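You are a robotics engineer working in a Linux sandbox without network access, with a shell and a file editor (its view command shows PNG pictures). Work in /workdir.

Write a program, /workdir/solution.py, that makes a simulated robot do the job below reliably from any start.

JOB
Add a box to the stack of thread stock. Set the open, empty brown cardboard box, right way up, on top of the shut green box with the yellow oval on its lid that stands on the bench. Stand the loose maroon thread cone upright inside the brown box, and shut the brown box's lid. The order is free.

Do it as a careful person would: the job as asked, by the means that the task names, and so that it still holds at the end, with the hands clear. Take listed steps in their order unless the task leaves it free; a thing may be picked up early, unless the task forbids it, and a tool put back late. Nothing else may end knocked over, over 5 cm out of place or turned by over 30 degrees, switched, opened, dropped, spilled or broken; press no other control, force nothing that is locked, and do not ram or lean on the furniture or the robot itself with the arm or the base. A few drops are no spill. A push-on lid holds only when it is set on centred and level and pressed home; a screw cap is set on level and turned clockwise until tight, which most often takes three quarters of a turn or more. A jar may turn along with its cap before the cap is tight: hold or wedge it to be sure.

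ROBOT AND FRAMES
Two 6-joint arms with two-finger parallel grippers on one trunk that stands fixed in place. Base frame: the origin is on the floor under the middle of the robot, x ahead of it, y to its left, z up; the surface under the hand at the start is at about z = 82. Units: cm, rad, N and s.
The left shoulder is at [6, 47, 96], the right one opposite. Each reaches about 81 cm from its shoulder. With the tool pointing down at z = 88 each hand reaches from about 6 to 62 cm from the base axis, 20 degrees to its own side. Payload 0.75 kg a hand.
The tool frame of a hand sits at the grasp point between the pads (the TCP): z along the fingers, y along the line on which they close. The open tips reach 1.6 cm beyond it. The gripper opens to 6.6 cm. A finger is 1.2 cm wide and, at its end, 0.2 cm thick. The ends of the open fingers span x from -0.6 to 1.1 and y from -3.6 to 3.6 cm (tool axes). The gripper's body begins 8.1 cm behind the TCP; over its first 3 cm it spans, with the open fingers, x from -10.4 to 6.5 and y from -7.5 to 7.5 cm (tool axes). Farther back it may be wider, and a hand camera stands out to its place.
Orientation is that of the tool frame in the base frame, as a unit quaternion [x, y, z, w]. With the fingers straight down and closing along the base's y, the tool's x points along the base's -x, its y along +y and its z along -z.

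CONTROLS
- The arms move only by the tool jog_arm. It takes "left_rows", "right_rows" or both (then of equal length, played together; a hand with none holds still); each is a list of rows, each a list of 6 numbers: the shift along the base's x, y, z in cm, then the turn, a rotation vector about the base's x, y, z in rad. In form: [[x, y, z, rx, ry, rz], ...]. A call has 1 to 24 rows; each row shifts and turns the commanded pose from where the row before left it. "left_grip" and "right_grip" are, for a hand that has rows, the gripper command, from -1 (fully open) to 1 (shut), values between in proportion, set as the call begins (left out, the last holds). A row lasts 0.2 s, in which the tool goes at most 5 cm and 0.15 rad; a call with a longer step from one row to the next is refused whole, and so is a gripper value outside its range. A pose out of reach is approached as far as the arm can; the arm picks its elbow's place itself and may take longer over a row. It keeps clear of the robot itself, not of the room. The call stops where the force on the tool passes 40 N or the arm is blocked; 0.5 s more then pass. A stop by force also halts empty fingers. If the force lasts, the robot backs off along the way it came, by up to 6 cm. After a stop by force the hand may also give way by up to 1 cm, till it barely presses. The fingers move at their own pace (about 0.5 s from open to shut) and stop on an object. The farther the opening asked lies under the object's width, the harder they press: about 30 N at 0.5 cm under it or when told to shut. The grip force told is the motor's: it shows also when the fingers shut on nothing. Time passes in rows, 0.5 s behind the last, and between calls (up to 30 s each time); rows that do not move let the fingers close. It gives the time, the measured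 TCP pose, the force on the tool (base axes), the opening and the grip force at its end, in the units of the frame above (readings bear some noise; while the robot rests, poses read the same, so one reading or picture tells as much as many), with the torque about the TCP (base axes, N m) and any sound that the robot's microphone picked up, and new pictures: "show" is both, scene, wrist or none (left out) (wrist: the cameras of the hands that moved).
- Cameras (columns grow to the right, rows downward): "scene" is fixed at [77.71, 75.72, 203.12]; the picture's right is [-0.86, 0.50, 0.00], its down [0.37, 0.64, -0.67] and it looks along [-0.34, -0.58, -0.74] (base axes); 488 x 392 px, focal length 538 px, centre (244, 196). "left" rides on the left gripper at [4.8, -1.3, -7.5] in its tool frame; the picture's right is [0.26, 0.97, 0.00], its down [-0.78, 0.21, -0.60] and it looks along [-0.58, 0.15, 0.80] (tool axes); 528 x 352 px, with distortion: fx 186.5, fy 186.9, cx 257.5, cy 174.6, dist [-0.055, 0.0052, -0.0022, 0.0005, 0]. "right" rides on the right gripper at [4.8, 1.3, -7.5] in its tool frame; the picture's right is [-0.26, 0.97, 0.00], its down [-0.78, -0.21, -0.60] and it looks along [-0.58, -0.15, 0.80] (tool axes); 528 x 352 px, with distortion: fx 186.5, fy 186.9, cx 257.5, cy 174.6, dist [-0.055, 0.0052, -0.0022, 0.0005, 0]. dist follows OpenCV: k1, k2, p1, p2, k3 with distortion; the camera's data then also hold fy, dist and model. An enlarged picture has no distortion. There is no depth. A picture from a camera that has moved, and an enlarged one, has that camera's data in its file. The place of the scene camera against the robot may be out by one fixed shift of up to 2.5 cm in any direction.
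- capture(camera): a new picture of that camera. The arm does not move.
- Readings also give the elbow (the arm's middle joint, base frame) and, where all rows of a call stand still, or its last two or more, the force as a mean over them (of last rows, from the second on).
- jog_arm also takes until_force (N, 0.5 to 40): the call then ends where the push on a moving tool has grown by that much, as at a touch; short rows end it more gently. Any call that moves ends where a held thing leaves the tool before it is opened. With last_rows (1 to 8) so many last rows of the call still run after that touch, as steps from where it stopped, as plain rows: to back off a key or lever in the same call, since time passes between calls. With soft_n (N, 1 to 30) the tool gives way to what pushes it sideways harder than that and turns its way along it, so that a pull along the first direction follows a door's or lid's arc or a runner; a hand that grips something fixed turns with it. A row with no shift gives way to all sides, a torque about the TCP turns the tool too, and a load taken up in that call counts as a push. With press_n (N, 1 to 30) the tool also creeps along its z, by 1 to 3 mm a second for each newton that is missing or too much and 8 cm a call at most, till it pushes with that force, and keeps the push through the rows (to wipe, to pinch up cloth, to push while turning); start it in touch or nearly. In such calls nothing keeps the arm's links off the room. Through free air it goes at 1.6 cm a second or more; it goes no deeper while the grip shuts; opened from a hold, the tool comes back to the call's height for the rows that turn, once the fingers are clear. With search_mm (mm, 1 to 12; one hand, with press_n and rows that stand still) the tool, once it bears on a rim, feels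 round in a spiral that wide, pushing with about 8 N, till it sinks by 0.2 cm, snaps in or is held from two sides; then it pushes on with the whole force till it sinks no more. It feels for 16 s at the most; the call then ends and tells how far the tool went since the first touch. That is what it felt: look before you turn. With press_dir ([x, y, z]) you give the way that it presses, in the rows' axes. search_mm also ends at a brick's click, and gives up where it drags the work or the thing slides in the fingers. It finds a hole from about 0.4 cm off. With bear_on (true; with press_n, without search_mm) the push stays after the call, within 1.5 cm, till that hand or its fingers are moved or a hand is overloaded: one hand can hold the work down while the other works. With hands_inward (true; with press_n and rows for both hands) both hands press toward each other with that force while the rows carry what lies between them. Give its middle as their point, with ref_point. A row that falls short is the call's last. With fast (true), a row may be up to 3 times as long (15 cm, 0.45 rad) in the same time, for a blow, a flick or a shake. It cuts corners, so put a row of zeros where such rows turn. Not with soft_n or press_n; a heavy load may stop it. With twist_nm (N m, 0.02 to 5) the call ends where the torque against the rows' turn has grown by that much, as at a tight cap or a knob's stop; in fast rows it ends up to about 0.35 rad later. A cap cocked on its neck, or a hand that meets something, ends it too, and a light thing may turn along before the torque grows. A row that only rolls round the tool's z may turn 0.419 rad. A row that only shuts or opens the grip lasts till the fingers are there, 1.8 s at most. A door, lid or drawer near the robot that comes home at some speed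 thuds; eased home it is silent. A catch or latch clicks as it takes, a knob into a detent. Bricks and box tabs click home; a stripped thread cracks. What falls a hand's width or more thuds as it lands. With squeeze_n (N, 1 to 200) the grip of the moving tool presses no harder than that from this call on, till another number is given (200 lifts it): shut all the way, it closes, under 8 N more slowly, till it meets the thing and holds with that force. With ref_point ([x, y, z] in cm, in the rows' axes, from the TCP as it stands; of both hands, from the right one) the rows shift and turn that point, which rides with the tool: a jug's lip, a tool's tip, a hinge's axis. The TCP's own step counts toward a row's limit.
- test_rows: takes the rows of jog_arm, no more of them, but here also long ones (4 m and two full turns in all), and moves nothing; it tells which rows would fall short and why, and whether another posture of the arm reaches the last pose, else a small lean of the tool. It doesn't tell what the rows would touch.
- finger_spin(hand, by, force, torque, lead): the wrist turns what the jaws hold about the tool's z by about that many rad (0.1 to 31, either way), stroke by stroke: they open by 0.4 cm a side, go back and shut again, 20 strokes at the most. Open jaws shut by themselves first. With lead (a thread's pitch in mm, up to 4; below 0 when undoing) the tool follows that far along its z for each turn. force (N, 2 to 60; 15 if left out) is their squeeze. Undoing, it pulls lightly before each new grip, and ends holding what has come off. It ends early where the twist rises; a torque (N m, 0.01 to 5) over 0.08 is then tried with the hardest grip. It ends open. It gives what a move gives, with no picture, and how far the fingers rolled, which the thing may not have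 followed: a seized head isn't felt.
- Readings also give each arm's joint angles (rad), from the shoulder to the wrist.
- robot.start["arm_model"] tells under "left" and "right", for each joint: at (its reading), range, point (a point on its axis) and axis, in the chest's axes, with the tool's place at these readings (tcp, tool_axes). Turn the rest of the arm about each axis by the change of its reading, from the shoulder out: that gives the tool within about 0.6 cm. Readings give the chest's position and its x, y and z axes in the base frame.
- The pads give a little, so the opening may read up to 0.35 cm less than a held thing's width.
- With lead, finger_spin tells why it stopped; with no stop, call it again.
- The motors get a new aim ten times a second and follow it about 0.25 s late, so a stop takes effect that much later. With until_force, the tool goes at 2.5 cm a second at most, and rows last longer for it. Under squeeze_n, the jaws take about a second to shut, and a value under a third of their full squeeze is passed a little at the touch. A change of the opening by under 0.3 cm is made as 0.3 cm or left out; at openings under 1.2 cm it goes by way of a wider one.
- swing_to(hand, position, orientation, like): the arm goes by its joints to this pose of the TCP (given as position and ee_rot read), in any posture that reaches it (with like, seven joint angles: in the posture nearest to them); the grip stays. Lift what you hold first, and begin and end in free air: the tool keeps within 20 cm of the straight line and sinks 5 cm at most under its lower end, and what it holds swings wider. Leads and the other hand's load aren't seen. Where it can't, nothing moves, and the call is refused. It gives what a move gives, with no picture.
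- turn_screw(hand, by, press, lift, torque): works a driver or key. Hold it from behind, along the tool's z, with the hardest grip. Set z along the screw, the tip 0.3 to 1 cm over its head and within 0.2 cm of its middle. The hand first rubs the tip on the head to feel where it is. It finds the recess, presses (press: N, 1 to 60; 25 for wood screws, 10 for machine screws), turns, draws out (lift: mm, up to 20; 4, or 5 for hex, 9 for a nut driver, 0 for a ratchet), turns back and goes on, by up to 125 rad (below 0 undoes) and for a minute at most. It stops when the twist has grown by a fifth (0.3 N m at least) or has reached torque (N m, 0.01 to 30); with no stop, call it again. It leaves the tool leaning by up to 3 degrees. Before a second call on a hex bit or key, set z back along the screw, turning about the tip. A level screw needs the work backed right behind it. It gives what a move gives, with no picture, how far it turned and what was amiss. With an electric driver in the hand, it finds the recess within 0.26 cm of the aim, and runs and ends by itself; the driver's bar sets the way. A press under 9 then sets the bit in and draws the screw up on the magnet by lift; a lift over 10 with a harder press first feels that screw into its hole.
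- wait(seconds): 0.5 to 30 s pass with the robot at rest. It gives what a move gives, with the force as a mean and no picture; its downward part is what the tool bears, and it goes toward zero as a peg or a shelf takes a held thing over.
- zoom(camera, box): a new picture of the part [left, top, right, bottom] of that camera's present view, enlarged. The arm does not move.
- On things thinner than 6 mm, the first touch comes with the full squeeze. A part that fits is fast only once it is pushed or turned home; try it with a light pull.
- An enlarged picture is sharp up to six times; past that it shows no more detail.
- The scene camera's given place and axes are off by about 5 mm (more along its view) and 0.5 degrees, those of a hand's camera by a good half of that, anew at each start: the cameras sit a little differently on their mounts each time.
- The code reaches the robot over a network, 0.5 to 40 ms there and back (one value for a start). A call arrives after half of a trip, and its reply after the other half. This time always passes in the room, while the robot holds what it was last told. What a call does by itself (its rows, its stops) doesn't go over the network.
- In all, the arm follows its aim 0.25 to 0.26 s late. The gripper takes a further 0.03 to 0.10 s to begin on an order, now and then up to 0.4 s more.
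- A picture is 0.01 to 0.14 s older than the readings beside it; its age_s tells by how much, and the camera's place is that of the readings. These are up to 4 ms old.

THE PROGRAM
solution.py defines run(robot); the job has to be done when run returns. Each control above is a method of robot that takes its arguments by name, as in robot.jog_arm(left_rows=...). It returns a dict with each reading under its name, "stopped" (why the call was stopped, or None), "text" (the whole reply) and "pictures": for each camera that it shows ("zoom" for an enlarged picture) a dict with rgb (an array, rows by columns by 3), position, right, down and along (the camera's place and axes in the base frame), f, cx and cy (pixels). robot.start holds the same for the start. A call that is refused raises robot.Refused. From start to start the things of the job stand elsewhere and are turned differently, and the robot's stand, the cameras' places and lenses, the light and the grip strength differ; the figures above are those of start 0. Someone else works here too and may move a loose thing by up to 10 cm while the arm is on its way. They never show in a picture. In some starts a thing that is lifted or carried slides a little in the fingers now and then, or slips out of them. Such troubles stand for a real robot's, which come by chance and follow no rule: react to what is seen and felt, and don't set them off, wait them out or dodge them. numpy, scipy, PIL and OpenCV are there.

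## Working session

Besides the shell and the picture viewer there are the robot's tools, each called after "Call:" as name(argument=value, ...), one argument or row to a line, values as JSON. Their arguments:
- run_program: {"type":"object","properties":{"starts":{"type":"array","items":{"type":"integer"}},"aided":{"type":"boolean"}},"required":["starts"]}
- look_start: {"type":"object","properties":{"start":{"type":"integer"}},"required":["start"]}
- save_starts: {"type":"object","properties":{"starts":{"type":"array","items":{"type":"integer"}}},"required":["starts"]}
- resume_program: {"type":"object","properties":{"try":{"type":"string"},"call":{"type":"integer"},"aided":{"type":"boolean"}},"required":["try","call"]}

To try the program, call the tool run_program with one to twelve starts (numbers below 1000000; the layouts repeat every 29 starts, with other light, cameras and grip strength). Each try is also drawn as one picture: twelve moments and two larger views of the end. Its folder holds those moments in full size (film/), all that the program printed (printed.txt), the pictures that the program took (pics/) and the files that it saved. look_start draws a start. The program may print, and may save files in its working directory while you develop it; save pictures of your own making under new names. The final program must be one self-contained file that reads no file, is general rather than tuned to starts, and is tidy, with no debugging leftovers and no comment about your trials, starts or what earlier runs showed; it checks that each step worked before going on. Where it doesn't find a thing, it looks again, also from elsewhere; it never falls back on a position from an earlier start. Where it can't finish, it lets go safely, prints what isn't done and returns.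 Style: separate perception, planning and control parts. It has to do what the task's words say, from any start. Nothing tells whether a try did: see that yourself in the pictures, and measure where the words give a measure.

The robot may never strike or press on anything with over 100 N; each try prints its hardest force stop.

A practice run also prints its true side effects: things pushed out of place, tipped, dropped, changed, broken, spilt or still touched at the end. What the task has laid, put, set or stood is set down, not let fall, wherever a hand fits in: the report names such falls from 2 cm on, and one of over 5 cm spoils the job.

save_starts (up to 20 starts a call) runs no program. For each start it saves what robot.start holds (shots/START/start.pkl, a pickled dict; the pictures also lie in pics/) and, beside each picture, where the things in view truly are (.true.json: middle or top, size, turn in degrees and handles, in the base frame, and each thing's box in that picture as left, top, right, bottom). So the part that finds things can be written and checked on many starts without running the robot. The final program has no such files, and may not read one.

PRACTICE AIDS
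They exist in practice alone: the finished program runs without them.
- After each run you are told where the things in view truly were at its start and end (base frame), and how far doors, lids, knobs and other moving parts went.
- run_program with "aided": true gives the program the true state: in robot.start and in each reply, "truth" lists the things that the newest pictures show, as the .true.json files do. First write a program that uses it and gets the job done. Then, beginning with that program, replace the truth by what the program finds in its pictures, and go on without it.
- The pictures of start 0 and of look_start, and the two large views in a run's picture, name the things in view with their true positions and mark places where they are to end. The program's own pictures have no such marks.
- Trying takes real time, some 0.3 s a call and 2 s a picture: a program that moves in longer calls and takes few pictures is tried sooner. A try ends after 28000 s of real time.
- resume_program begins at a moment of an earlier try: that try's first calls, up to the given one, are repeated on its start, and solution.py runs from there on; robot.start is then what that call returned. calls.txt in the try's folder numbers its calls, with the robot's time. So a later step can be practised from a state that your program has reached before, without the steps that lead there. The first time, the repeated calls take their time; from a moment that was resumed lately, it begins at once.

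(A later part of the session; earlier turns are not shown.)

View /workdir/pics/m0.png

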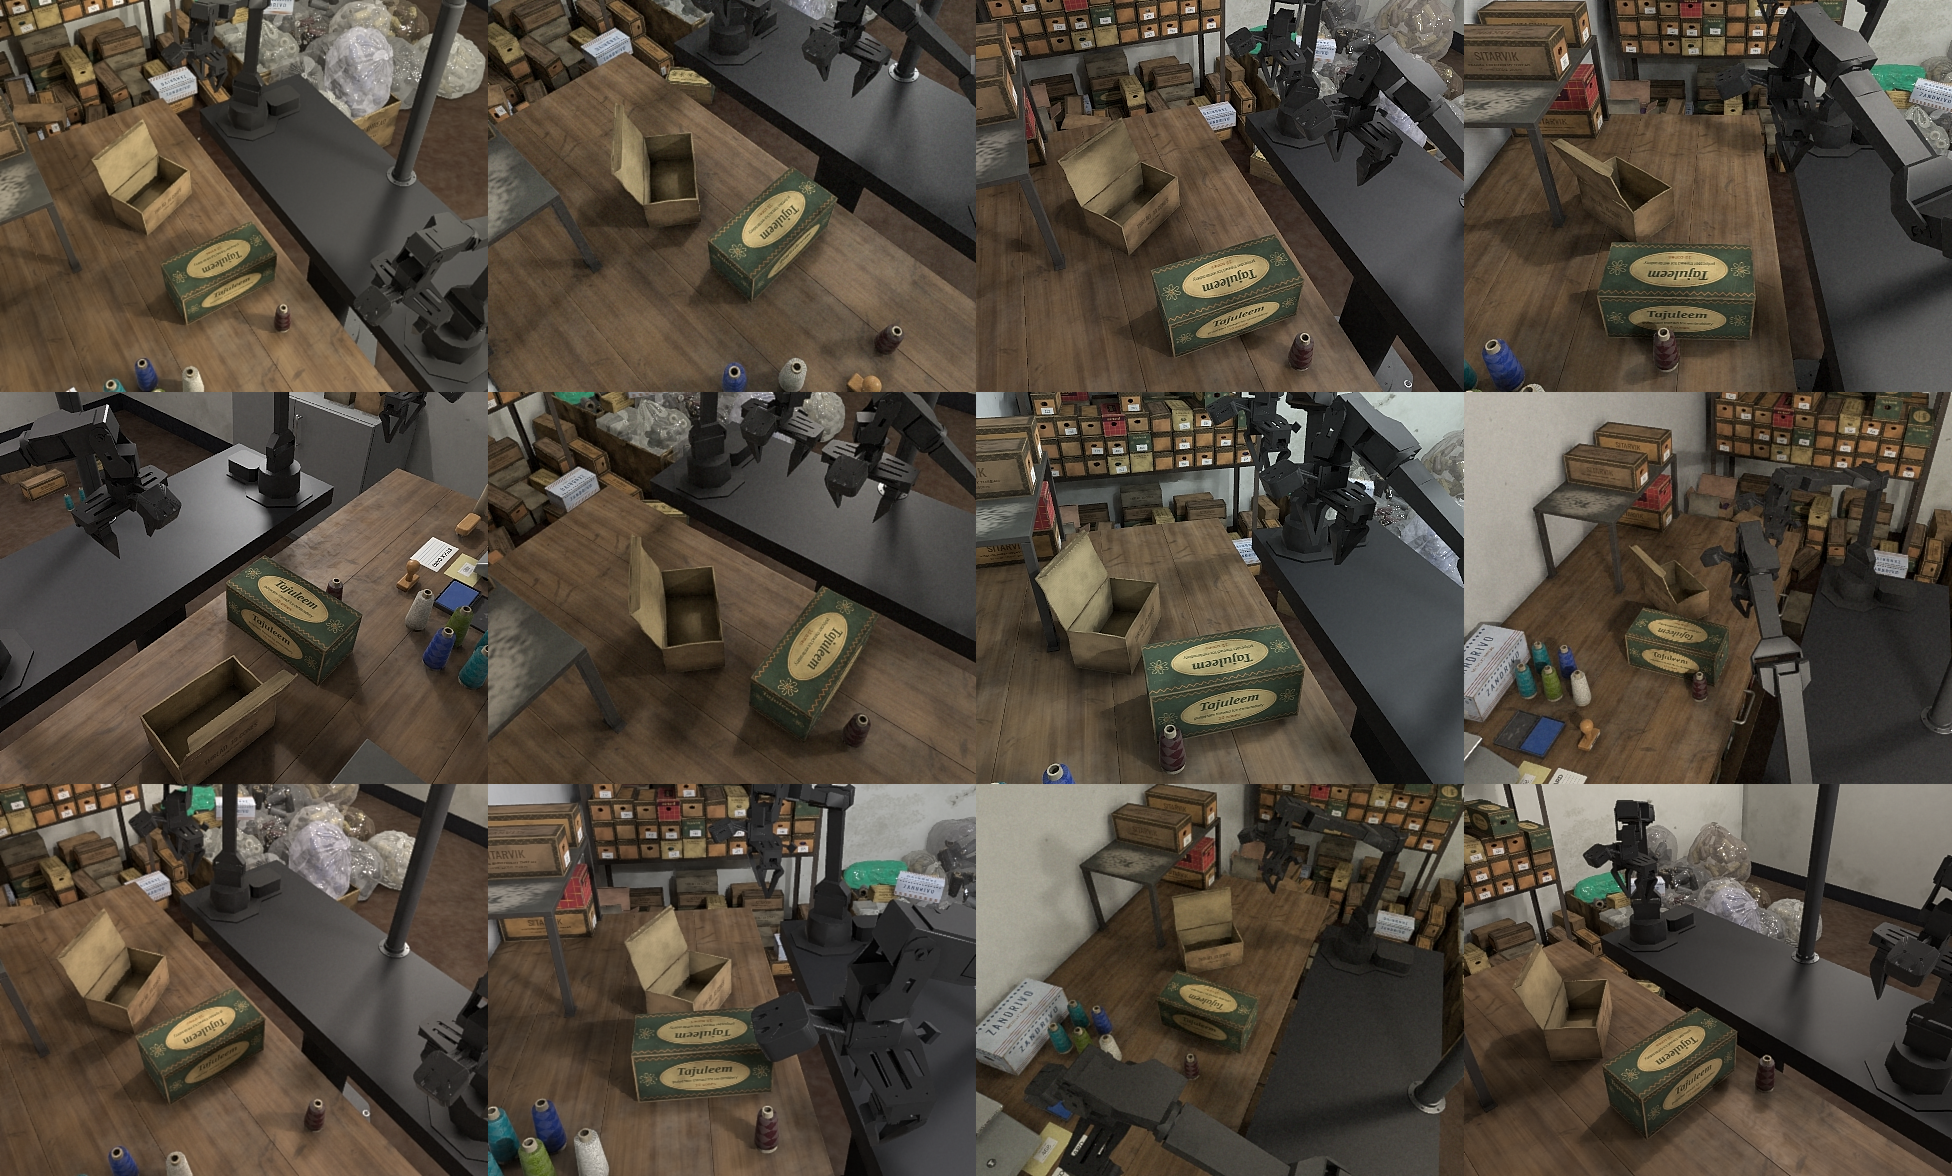

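View /workdir/pics/m1.png

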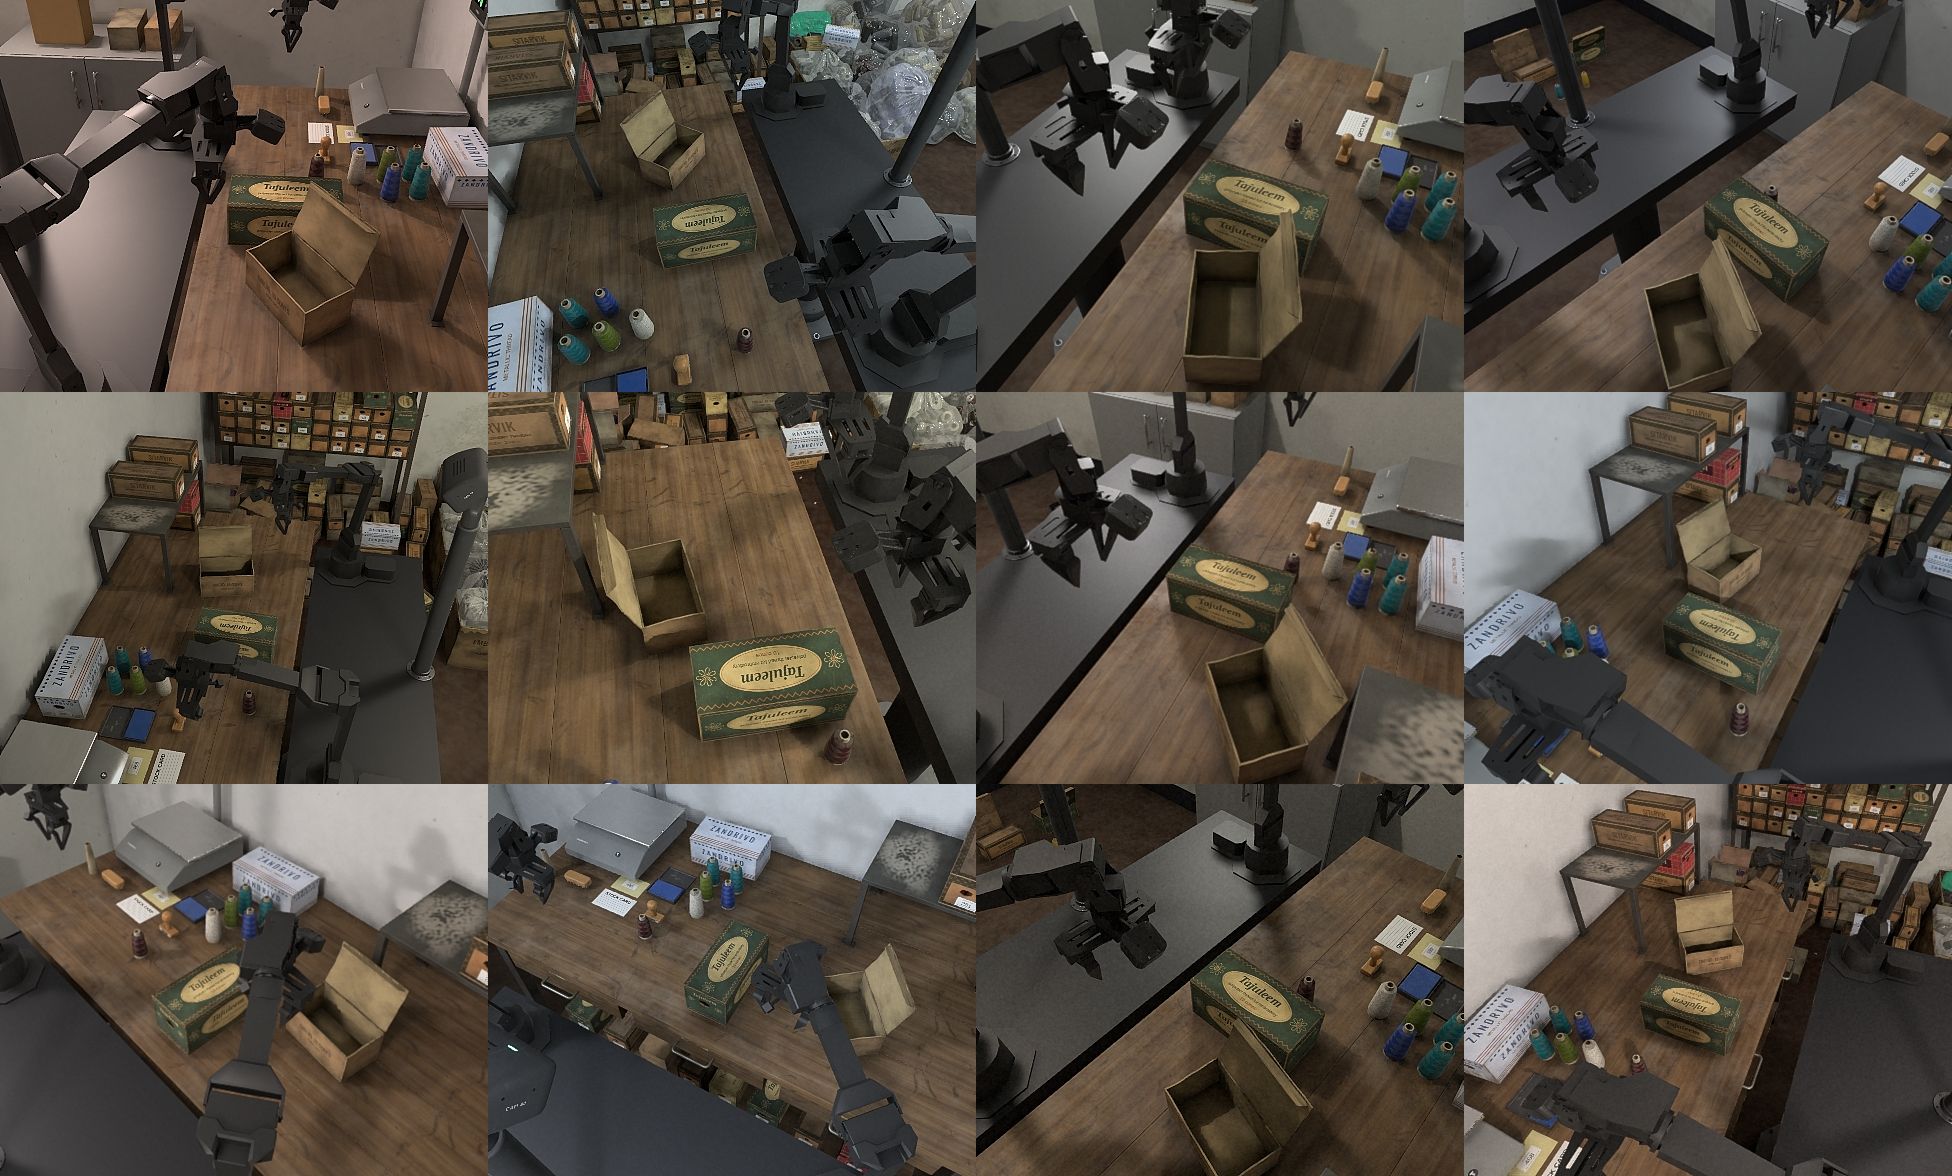

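View /workdir/pics/m2.png

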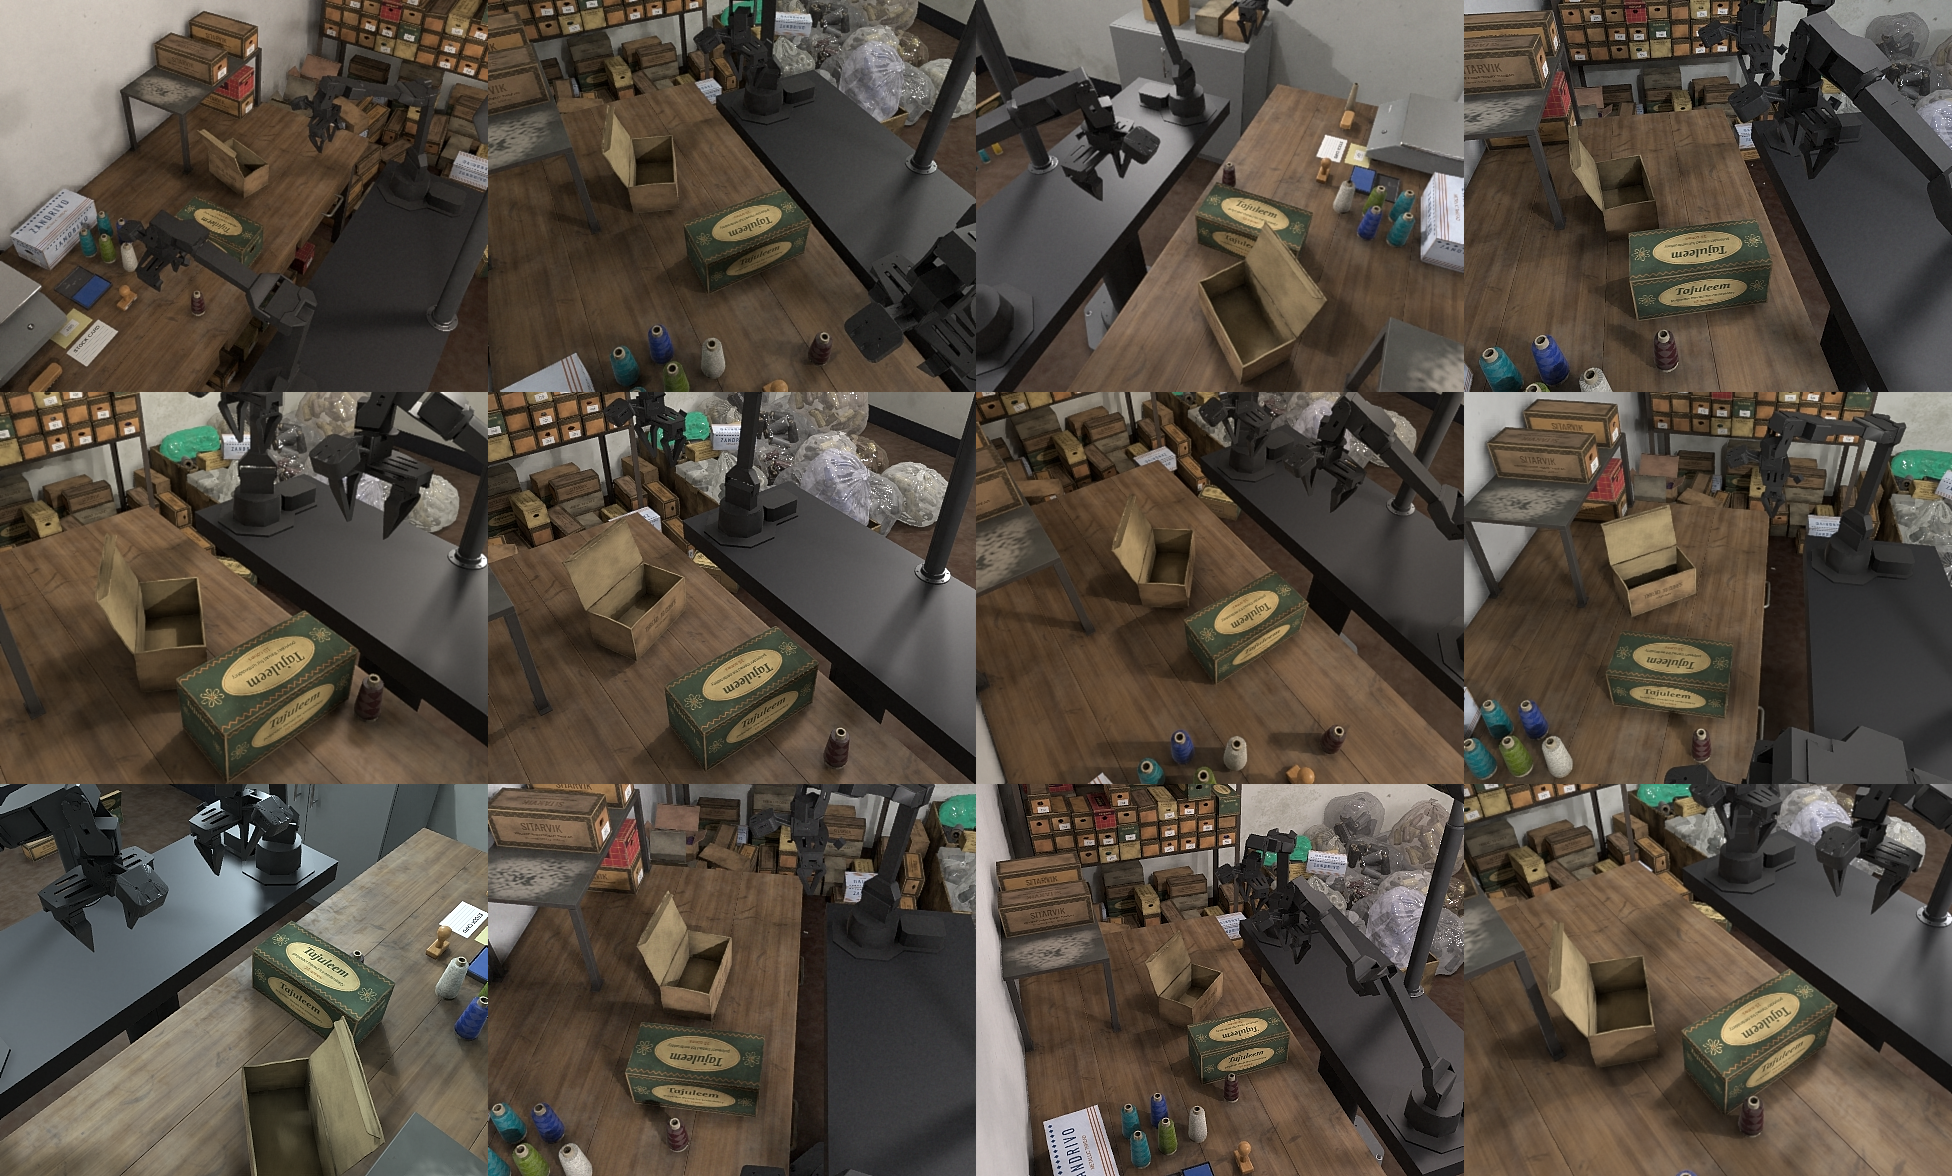

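```bash
cd /workdir; cat > solution.py <<'E'
import numpy as np, pickle, time, os
def run(robot):
    print(os.getcwd())
    for cam,box in [('scene',[80,100,205,240]),('scene',[340,200,488,330]),('scene',[150,0,250,100]),('scene',[255,290,315,345]),('right',[190,100,340,270]),('left',[80,45,170,105]),('scene',[150,210,290,335])]:
        r=robot.zoom(camera=cam,box=box)
        print({k:v for k,v in r.items() if k not in('pictures','truth')})
        print({k:{a:(b if a!='rgb' else b.shape) for a,b in v.items()} for k,v in r['pictures'].items()})
    r=robot.test_rows(right_rows=[[20,40,-10,0,0,0]])
    print(r)
    r=robot.jog_arm(right_rows=[[2,0,0,0,0,0]]*5,right_grip=1,left_rows=[[0,0,0,0,0,0]]*5,left_grip=0,show='wrist')
    print({k:v for k,v in r.items() if k not in('pictures',)})
    r=robot.wait(seconds=1)
    print(r['text'])
    r=robot.capture(camera='right')
    print(r['text'])
E
```

```text
(no output)
```

Call:
run_program(
  starts=[0],
  aided=true,
)

```text
start 0: the program ran to its end; ended at 3 s after 11 calls; force stops 0; side effects: none; picture: runs/003_start0/film.png
truly, at the start (base frame, cm): old empty box middle [48.6, -29.2, 86.8], turned 114.0 degrees; top of the Tajuleem box of red thread top [45.0, 5.0, 93.8], turned -90.0 degrees; thread cone middle [37.8, 23.2, 86.4], turned 59.0 degrees; heap box top [48.6, -29.2, 82.3], turned 114.0 degrees; lid middle [52.0, -36.6, 98.0], turned to 110.0 degrees (shut 0.0, open 130.0); rubber stamp middle [56.0, 38.0, 85.9], turned -90.0 degrees; index card middle [55.5, 53.5, 82.1], turned -90.0 degrees
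truly, at the end (base frame, cm): old empty box middle [48.6, -29.2, 86.8], turned 114.0 degrees; top of the Tajuleem box of red thread top [45.0, 5.0, 93.8], turned -90.0 degrees; thread cone middle [37.8, 23.2, 86.4], turned 59.0 degrees; heap box top [48.6, -29.2, 82.3], turned 114.0 degrees; lid middle [52.0, -36.6, 98.0], turned to 110.0 degrees (shut 0.0, open 130.0); rubber stamp middle [56.0, 38.0, 85.9], turned -90.0 degrees; lid middle [45.0, 4.4, 93.6], turned to -0.0 degrees (shut 0.0, open 130.0); index card middle [55.5, 53.5, 82.1], turned -90.0 degrees
truly, parts that move: lid turns from 0 (shut) to 130 (open) degrees: 110 at the start, 110 to 110 on the way, 110 at the end; lid turns from 0 (shut) to 130 (open) degrees: 110 at the start, 110 to 110 on the way, 110 at the end; lid turns from 0 (shut) to 130 (open) degrees: -0 at the start, -0 to -0 on the way, -0 at the end
3], 'right_position': [37.49, -31.43, 116.92], 'right_ee_rot': [0.0, 1.0, -0.003, -0.004], 'right_force': [-12.8, -5.2, -12.8], 'right_moment': [0.13, -0.41, -0.11], 'right_width': 0.0, 'right_gripper_force': 23.2, 'right_joint angles': [0.459, 0.052, 0.0, 1.134, 0.0, 1.965, 0.459], 'right_elbow': [12.69, -43.68, 125.7], "left joints allow a turn about the tool's z of": [2.967, -2.967], "right joints allow a turn about the tool's z of": [2.443, -3.491], 'chest position': [0.01, -0.01, 96.0], 'chest axes': [[1.0, 0.0, 0.0], [0.0, 1.0, 0.0], [0.0, 0.0, 1.0]], 'truth': [{'name': 'old empty box', 'centre': [48.6, -29.2, 86.8], 'size': [12.0, 20.0, 9.7], 'yaw': 114.0, 'tilt': 0, 'foot_top_z': [82.0, 91.7]}, {'name': 'top of the Tajuleem box of red thread', 'top': [45.0, 5.0, 93.8], 'size': [12.5, 26.0], 'yaw': -90.0}, {'name': 'thread cone', 'centre': [37.8, 23.2, 86.4], 'size': [4.5,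 4.5, 8.7], 'yaw': 59.0, 'tilt': 0, 'foot_top_z': [82.0, 90.7]}, {'name': 'heap box', 'top': [48.6, -29.2, 82.3], 'size': [11.2, 19.2], 'yaw': 114.0}, {'name': 'lid', 'centre': [52.0, -36.6, 98.0], 'handles': [[52.8, -38.3, 102.9]], 'moves': 'turns', 'axis': [0.91, 0.41, 0.0], 'pivot': [51.1, -34.7, 91.8], 'now': 110.0, 'shut_open': [0.0, 130.0]}, {'name': 'rubber stamp', 'centre': [56.0, 38.0, 85.9], 'size': [6.2, 3.2, 7.8], 'yaw': -90.0, 'tilt': 0, 'foot_top_z': [82.0, 89.8], 'handles': [[56.0, 38.0, 88.1]]}, {'name': 'lid', 'centre': [45.0, 4.4, 93.6], 'handles': [[45.0, -1.0, 93.6]], 'moves': 'turns', 'axis': [-1.0, 0.0, 0.0], 'pivot': [45.0, 11.3, 93.6], 'now': -0.0, 'shut_open': [0.0, 130.0]}, {'name': 'index card', 'centre': [55.5, 53.5, 82.1], 'size': [12.7, 7.6, 0.2], 'yaw': -90.0, 'tilt': 0, 'foot_top_z': [82.0, 82.2]}]}
clock: 3.2
left_position: [30.05, 47.01, 116.76]
left_ee_rot: [0.0, 1.0, 0.0, -0.003]
left_force: [-0.5, 1.0, 0.6]
left_mean force: [0.46, 0.2, 0.88]
left_moment: [-0.07, 0.06, -0.01]
left_width: 3.3
left_gripper_force: 0.0
left_joint angles: [0.0, -0.326, 0.0, 1.543, 0.0, 1.93, -0.002]
left_elbow: [1.99, 47.02, 126.3]
right_position: [37.57, -31.46, 116.97]
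right_ee_rot: [0.001, 1.0, -0.002, -0.003]
right_force: [-12.1, -5.3, -11.7]
right_mean force: [-12.89, -5.18, -12.51]
right_moment: [0.08, -0.41, -0.06]
right_width: 0.0
right_gripper_force: 23.7
right_joint angles: [0.459, 0.054, 0.0, 1.129, 0.0, 1.965, 0.459]
right_elbow: [12.8, -43.71, 125.6]
chest position: [0.01, -0.01, 96.0]
chest axes: [[1.0, 0.0, 0.0], [0.0, 1.0, 0.0], [0.0, 0.0, 1.0]]
taken
```

```bash
cd /workdir; ls -R runs/003_start0; cat runs/003_start0/calls.txt; cut -c1-900 runs/003_start0/printed.txt | head -20
python3 -c "
from PIL import Image
import glob
fs=sorted(glob.glob('runs/003_start0/pics/*zoom*.png'))
ims=[Image.open(f) for f in fs]
print([i.size for i in ims])
W=Image.new('RGB',(1900,1300))
for k,i in enumerate(ims[:6]):
    W.paste(i,(k%3*630,k//3*650))
W.save('pics/z.png')
"
```

```text
runs/003_start0:
calls.txt
film
film.png
pics
printed.txt
solution.py

runs/003_start0/film:
00_0s.png
01_0s.png
02_0s.png
03_0s.png
04_0s.png
05_0s.png
06_3s.png
07_3s.png
08_3s.png
09_3s.png
10_3s.png
11_3s.png

runs/003_start0/pics:
000_left.json
000_left.png
000_right.json
000_right.png
000_scene.json
000_scene.png
001_zoom.json
001_zoom.png
002_zoom.json
002_zoom.png
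003_zoom.json
003_zoom.png
004_zoom.json
004_zoom.png
005_zoom.json
005_zoom.png
006_zoom.json
006_zoom.png
007_zoom.json
007_zoom.png
009_left.json
009_left.png
009_right.json
009_right.png
011_right.json
011_right.png
1 0.0 s zoom
2 0.0 s zoom
3 0.1 s zoom
4 0.1 s zoom
5 0.1 s zoom
6 0.1 s zoom
7 0.1 s zoom
8 0.1 s test_rows
9 1.7 s jog_arm
10 3.2 s wait
11 3.2 s capture
/workdir/runs/003_start0
{'stopped': None, 'text': '2.80 times; it has an f, cx and cy of its own', '2.80 times; it has an f, cx and cy of its own': ''}
{'zoom': {'position': array([ 77.71,  75.72, 203.12]), 'right': array([-0.8643,  0.503 ,  0.    ]), 'down': array([ 0.3722,  0.6395, -0.6727]), 'along': array([-0.3384, -0.5814, -0.7399]), 'f': 1507.8, 'cx': 528.2, 'cy': 268.8, 'age_s': 0.045, 'rgb': (392, 488, 3)}}
{'stopped': None, 'text': '3.02 times; it has an f, cx and cy of its own', '3.02 times; it has an f, cx and cy of its own': ''}
{'zoom': {'position': array([ 77.71,  75.72, 203.12]), 'right': array([-0.8643,  0.503 ,  0.    ]), 'down': array([ 0.3722,  0.6395, -0.6727]), 'along': array([-0.3384, -0.5814, -0.7399]), 'f': 1623.8, 'cx': -247.8, 'cy': -12.1, 'age_s': 0.031, 'rgb': (392, 488, 3)}}
{'stopped': None, 'text': '3.92 times; it has an f, cx and cy of its own', '3.92 times; it has an f, cx and cy of its own': ''}
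{'zoom': {'position': array([ 77.71,  75.72, 203.12]), 'right': array([-0.8643,  0.503 ,  0.    ]), 'down': array([ 0.3722,  0.6395, -0.6727]), 'along': array([-0.3384, -0.5814, -0.7399]), 'f': 2110.9, 'cx': 416.5, 'cy': 768.3, 'age_s': 0.051, 'rgb': (392, 488, 3)}}
{'stopped': None, 'text': '7.13 times; it has an f, cx and cy of its own', '7.13 times; it has an f, cx and cy of its own': ''}
{'zoom': {'position': array([ 77.71,  75.72, 203.12]), 'right': array([-0.8643,  0.503 ,  0.    ]), 'down': array([ 0.3722,  0.6395, -0.6727]), 'along': array([-0.3384, -0.5814, -0.7399]), 'f': 3838.1, 'cx': -48.2, 'cy': -670.0, 'age_s': 0.028, 'rgb': (392, 488, 3)}}
{'stopped': None, 'text': '2.04 times; it has an f, cx and cy of its own', '2.04 times; it has an f, cx and cy of its own': ''}
{'zoom': {'position': array([ 22.91, -30.1 , 124.45]), 'right': array([ 0.2545,  0.9671, -0.0063]), 'down': array([ 0.7786, -0.2011,  0.5944]), 'along': array([ 0.5736, -0.1562, -0.8041]), 'f': 380.4, 'cx': 248.0, 'cy': 154.0, 'age_s': 0.036, 'rgb': (354, 528, 3)}}
{'stopped': None, 'text': '5.16 times; it has an f, cx and cy of its own', '5.16 times; it has an f, cx and cy of its own': ''}
{'zoom': {'position': array([ 25.31,  45.69, 124.25]), 'right': array([-2.566e-01,  9.665e-01, -1.000e-04]), 'down': array([0.7784, 0.2066, 0.5928]), 'along': array([ 0.5729,  0.1521, -0.8054]), 'f': 961.7, 'cx': 987.8, 'cy': 716.6, 'age_s': 0.047, 'rgb': (354, 528, 3)}}
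{'stopped': None, 'text': '3.14 times; it has an f, cx and cy of its own', '3.14 times; it has an f, cx and cy of its own': ''}
{'zoom': {'position': array([ 77.71,  75.72, 203.12]), 'right': array([-0.8643,  0.503 ,  0.    ]), 'down': array([ 0.3722,  0.6395, -0.6727]), 'along': array([-0.3384, -0.5814, -0.7399]), 'f': 1688.8, 'cx': 319.3, 'cy': -43.9, 'age_s': 0.055, 'rgb': (392, 488, 3)}}
{'stopped': None, 'text': 'right hand would fall short: row 1 (row 1: joint 5 at its end (1 is at the shoulder); short by 21.6 cm and 0.0 rad; no clear posture reaches the last pose from here)', 'right hand would fall short': 'row 1 (row 1: joint 5 at its end (1 is at the shoulder); short by 21.6 cm and 0.0 rad; no clear posture reaches the last pose from here)', 'truth': [{'name': 'old empty box', 'centre': [48.6, -29.2, 86.8], 'size': [12.0, 20.0, 9.7], 'yaw': 114.0, 'tilt': 0, 'foot_top_z': [82.0, 91.7]}, {'name': 'top of the Tajuleem box of red thread', 'top': [45.0, 5.0, 93.8], 'size': [12.5, 26.0], 'yaw': -90.0}, {'name': 'thread cone', 'centre': [37.8, 23.2, 86.4], 'size': [4.5, 4.5, 8.7], 'yaw': 59.0, 'tilt': 0, 'foot_top_z': [82.0, 90.7]}, {'name': 'heap box', 'top': [48.6, -29.2, 82.3], 'size': [11.2, 19.2], 'yaw': 114.0}, {'name': 'lid', 'centre': [52.0, -36.6, 98.0], 'handles
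{'stopped': None, 'text': "clock: 1.7\nleft_position: [30.05, 47.01, 116.76]\nleft_ee_rot: [0.0, 1.0, 0.0, -0.003]\nleft_force: [0.2, 0.2, 0.8]\nleft_moment: [-0.1, 0.06, -0.05]\nleft_width: 3.3\nleft_gripper_force: 0.1\nleft_joint angles: [0.0, -0.326, 0.0, 1.543, 0.0, 1.93, -0.002]\nleft_elbow: [1.99, 47.02, 126.3]\nright_position: [37.49, -31.43, 116.92]\nright_ee_rot: [0.0, 1.0, -0.003, -0.004]\nright_force: [-12.8, -5.2, -12.8]\nright_moment: [0.13, -0.41, -0.11]\nright_width: 0.0\nright_gripper_force: 23.2\nright_joint angles: [0.459, 0.052, 0.0, 1.134, 0.0, 1.965, 0.459]\nright_elbow: [12.69, -43.68, 125.7]\nleft joints allow a turn about the tool's z of: [2.967, -2.967]\nright joints allow a turn about the tool's z of: [2.443, -3.491]\nchest position: [0.01, -0.01, 96.0]\nchest axes: [[1.0, 0.0, 0.0], [0.0, 1.0, 0.0], [0.0, 0.0, 1.0]]", 'clock': 1.7, 'left_position': [30.05, 47.0
clock: 3.2
left_position: [30.05, 47.01, 116.76]
left_ee_rot: [0.0, 1.0, 0.0, -0.003]
[(488, 392), (488, 392), (488, 392), (488, 392), (528, 354), (528, 354), (488, 392)]
```

View /workdir/pics/z.png

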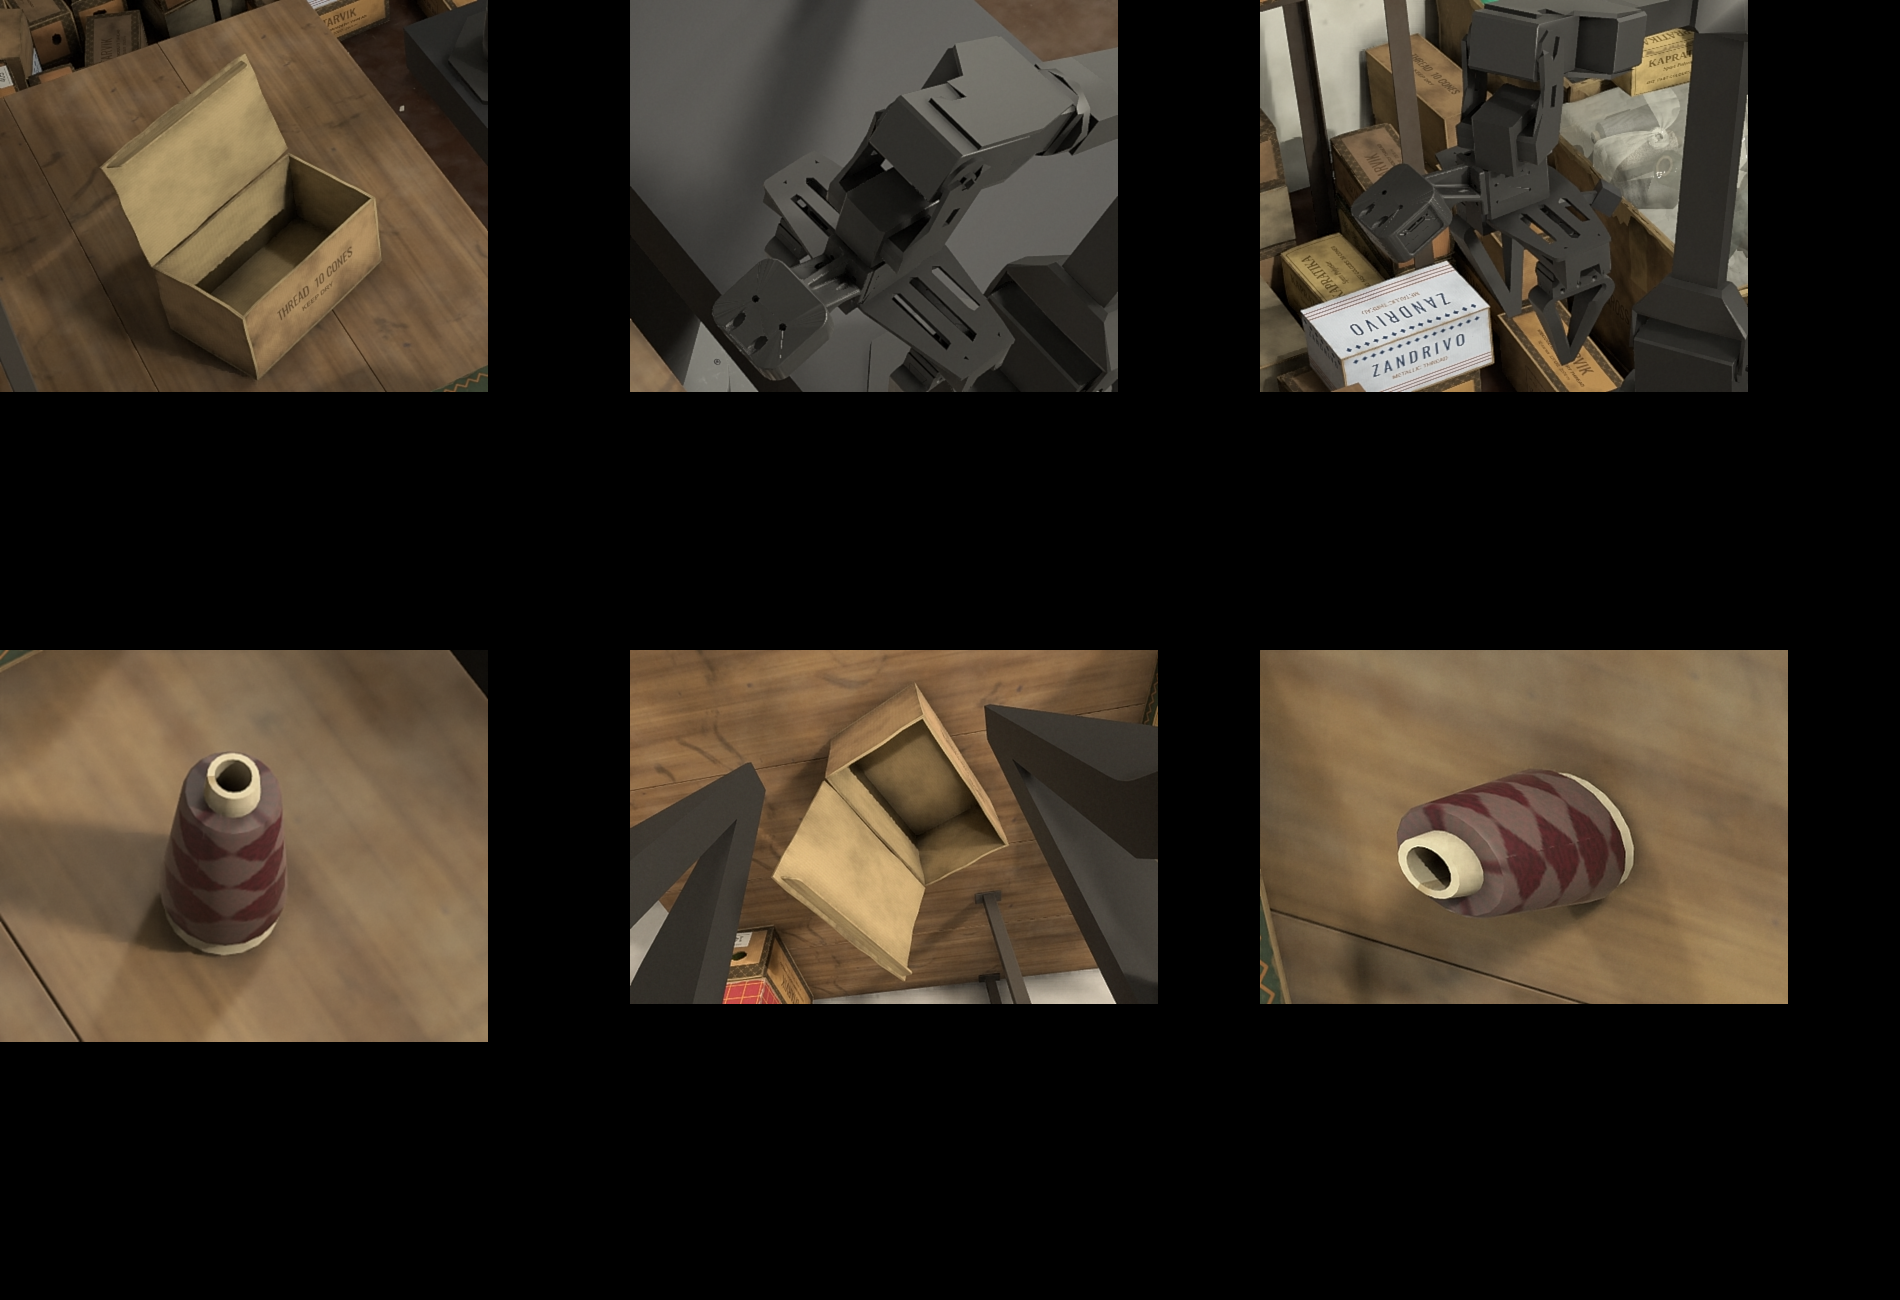

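```bash
mkdir -p /workdir/dev; cd /workdir; cat > dev/basic.py <<'E'
import numpy as np, pickle
from scipy.spatial.transform import Rotation as Rot
def toolR(az,tilt,roll=0):
    "fingers lean by tilt toward azimuth az (deg); camera on the low side"
    return (Rot.from_euler('z',az,degrees=True)*Rot.from_euler('y',180-tilt,degrees=True)*Rot.from_euler('z',roll,degrees=True)).as_matrix()
class R:
    def __init__(s,robot):
        s.r=robot; s.s=robot.start; s.log=[]
    def pose(s,h): return np.array(s.s[h+'_position']),Rot.from_quat(s.s[h+'_ee_rot']).as_matrix()
    def go(s,h,p,Rm=None,step=2.5,astep=0.12,settle=1,quiet=False,**kw):
        p=np.array(p,float)
        for it in range(1+settle):
            p0,R0=s.pose(h)
            if Rm is None: Rm=R0
            d=p-p0; w=Rot.from_matrix(Rm@R0.T).as_rotvec()
            if it and np.linalg.norm(d)<0.15 and np.linalg.norm(w)<0.01: break
            n=int(max(1,np.ceil(np.linalg.norm(d)/step),np.ceil(np.linalg.norm(w)/astep)))
            rows=[list(map(float,np.r_[d,w]/n))]*n
            for i in range(0,n,24):
                a={h+'_rows':rows[i:i+24]}
                for k,v in kw.items(): a[h+'_grip' if k=='grip' else k]=v
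                s.s=s.r.jog_arm(**a)
                if s.s['stopped']: print('STOP',s.s['stopped']); break
            p1,R1=s.pose(h)
            if not quiet: print(h,'it',it,'target',p.round(1),'err',(p1-p).round(2),np.degrees(Rot.from_matrix(R1@Rm.T).as_rotvec()).round(1),'F',s.s[h+'_force'],'q',s.s[h+'_joint angles'])
            if s.s['stopped']: break
        return s.s
    def grip(s,h,g,**kw):
        s.s=s.r.jog_arm(**{h+'_rows':[[0]*6]*2,h+'_grip':g},**kw); return s.s
    def snap(s,cam,box=None,tag=''):
        r=s.r.zoom(camera=cam,box=box) if box is not None else s.r.capture(camera=cam)
        pic=r['pictures']['zoom' if box is not None else cam]
        s.log.append(dict(cam=cam,tag=tag,pic=pic,truth=r.get('truth'),state={k:v for k,v in s.s.items() if k not in('pictures','truth','text')}))
        return pic
    def save(s): pickle.dump(s.log,open('log.pkl','wb'))
def proj(pic,P):
    d=np.asarray(P)-pic['position']; z=d@pic['along']
    return np.stack([pic['cx']+pic['f']*(d@pic['right'])/z,pic['cy']+pic['f']*(d@pic['down'])/z],-1)
E
cat > solution.py <<'E'
import sys; sys.path.insert(0,'/workdir/dev')
from basic import *
def run(robot):
    a=R(robot)
    # left hand seen by the right hand's camera from several sides
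    a.go('right',[30,-22,118],toolR(90,54))
    for roll in (0,90,180,-90):
      for g in (-1,1):
        a.go('left',[30,8,112],toolR(0,0,roll if roll!=180 else 170),grip=g)
        a.grip('right',-1)
        a.snap('right',tag=f'r{roll}g{g}')
        pic=a.log[-1]['pic']
        uv=proj(pic,[30,8,121])
        a.snap('right',[uv[0]-105,uv[1]-85,uv[0]+105,uv[1]+85],tag='z')
        uv=proj(robot.start['pictures']['scene'],[30,8,121])
        a.snap('scene',[max(0,uv[0]-90),max(0,uv[1]-75),min(488,uv[0]+90),uv[1]+75],tag='zs')
      if roll==180: a.go('left',[30,8,112],toolR(0,0,40))
    a.save()
E
```

```text
(no output)
```

Call:
run_program(
  starts=[1],
  aided=true,
)

```text
start 1: the program ran to its end; ended at 39 s after 51 calls; force stops 0; side effects: none; picture: runs/004_start1/film.png
truly, at the start (base frame, cm): old empty box middle [55.4, -17.3, 86.8], turned 142.0 degrees; top of the Tajuleem box of red thread top [50.0, 10.0, 93.8], turned -90.0 degrees; thread cone middle [50.9, 40.8, 86.4], turned 99.0 degrees; heap box top [55.4, -17.3, 82.3], turned 142.0 degrees; lid middle [61.8, -22.4, 98.0], turned to 110.0 degrees (shut 0.0, open 130.0); lid middle [50.0, 9.4, 93.6], turned to -0.0 degrees (shut 0.0, open 130.0); thread cone middle [40.0, 12.7, 87.7], turned -90.0 degrees; Tajuleem box of red thread middle [50.0, 10.0, 87.7], turned -90.0 degrees
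truly, at the end (base frame, cm): old empty box middle [55.4, -17.3, 86.8], turned 142.0 degrees; top of the Tajuleem box of red thread top [50.0, 10.0, 93.8], turned -90.0 degrees; thread cone middle [50.9, 40.8, 86.4], turned 99.0 degrees; heap box top [55.4, -17.3, 82.3], turned 142.0 degrees; lid middle [61.8, -22.4, 98.0], turned to 110.0 degrees (shut 0.0, open 130.0); lid middle [50.0, 9.4, 93.6], turned to -0.0 degrees (shut 0.0, open 130.0); thread cone middle [40.0, 12.7, 87.7], turned -90.0 degrees; Tajuleem box of red thread middle [50.0, 10.0, 87.7], turned -90.0 degrees
truly, parts that move: lid turns from 0 (shut) to 130 (open) degrees: 110 at the start, 110 to 110 on the way, 110 at the end; lid turns from 0 (shut) to 130 (open) degrees: -0 at the start, -0 to -0 on the way, -0 at the end; sample drawer slides from 0 (shut) to 320 (open) mm: 0 at the start, 0 to 0 on the way, 0 at the end
5, 0.892, 1.374, -1.267]
left it 0 target [ 30.   8. 112.] err [ 0.06 -0.35 -0.81] [ 0.7  0.5 -0.1] F [14.7, -25.9, 14.4] q [1.021, 0.45, 0.0, 0.752, 0.002, 1.955, 1.019]
left it 1 target [ 30.   8. 112.] err [ 0.1   0.05 -0.36] [ 0.5  0.5 -0.1] F [2.3, -4.6, -4.7] q [1.016, 0.438, 0.0, 0.757, 0.003, 1.958, 1.014]
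left it 0 target [ 30.   8. 112.] err [ 0.13  0.16 -0.01] [0.2 0.  0. ] F [6.0, -8.0, -1.0] q [1.016, 0.431, 0.0, 0.756, -0.002, 1.957, 1.014]
left it 1 target [ 30.   8. 112.] err [ 0.09 -0.01  0.16] [-0.5 -0.5  0.1] F [8.4, -11.2, 2.1] q [1.019, 0.429, 0.0, 0.754, -0.002, 1.95, 1.019]
left it 0 target [ 30.   8. 112.] err [-0.47  0.36  1.59] [-0.4  2.8  0.2] F [-13.5, 20.0, -15.0] q [1.004, 0.466, 0.0, 0.641, 0.051, 2.054, -0.541]
left it 1 target [ 30.   8. 112.] err [ 0.38 -0.3  -1.42] [ 1.4  1.2 -0.2] F [17.0, -26.4, 14.8] q [1.014, 0.464, 0.0, 0.752, 0.005, 1.958, -0.559]
left it 0 target [ 30.   8. 112.] err [ 0.   -0.01 -0.04] [ 0.  -0.3 -0.2] F [10.7, -14.4, 7.0] q [1.021, 0.429, 0.0, 0.761, -0.007, 1.95, -0.555]
left it 0 target [ 30.   8. 112.] err [-0.46  0.31  1.47] [-1.   2.1  0.4] F [-15.2, 21.7, -18.0] q [1.005, 0.445, 0.0, 0.679, 0.045, 2.021, -1.934]
left it 1 target [ 30.   8. 112.] err [ 0.2  -0.18 -0.26] [ 0.2  0.4 -0. ] F [9.2, -12.1, 11.8] q [1.016, 0.449, 0.0, 0.738, 0.002, 1.962, -1.95]
left it 0 target [ 30.   8. 112.] err [ 0.09 -0.24 -0.76] [ 0.9  0.5 -0.2] F [13.6, -20.6, 15.1] q [1.019, 0.449, 0.0, 0.756, 0.002, 1.955, -1.953]
left it 1 target [ 30.   8. 112.] err [ 0.12 -0.18 -0.62] [ 0.7  0.4 -0. ] F [9.9, -14.2, 4.8] q [1.019, 0.445, 0.0, 0.756, 0.0, 1.953, -1.948]
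left it 0 target [ 30.   8. 112.] err [-0.43  0.57  1.65] [ 3.5 -0.4 -0.5] F [-3.2, 3.9, -0.5] q [1.037, 0.497, 0.0, 0.586, -0.042, 2.107, 0.311]
left it 1 target [ 30.   8. 112.] err [ 0.3  -0.54 -1.46] [1.8 0.7 0.2] F [15.2, -26.1, 14.4] q [1.023, 0.473, 0.0, 0.74, -0.007, 1.962, 0.326]
left it 0 target [ 30.   8. 112.] err [-0.29  0.65  1.56] [ 3.1 -0.8  0.2] F [-9.8, 15.7, -11.1] q [1.033, 0.482, 0.0, 0.616, -0.045, 2.082, 2.587]
left it 1 target [ 30.   8. 112.] err [ 0.28 -0.51 -1.64] [ 1.7  0.9 -0.1] F [15.8, -26.6, 13.5] q [1.021, 0.468, 0.0, 0.756, -0.002, 1.951, 2.588]
left it 0 target [ 30.   8. 112.] err [ 0.02 -0.1  -0.31] [0.5 0.3 0. ] F [2.4, -4.9, -4.4] q [1.019, 0.442, 0.0, 0.75, 0.0, 1.958, 2.59]
left it 1 target [ 30.   8. 112.] err [-0.03 -0.01  0.03] [0.2 0.2 0. ] F [1.0, -2.3, -6.4] q [1.019, 0.438, 0.0, 0.745, 0.002, 1.963, 2.59]
```

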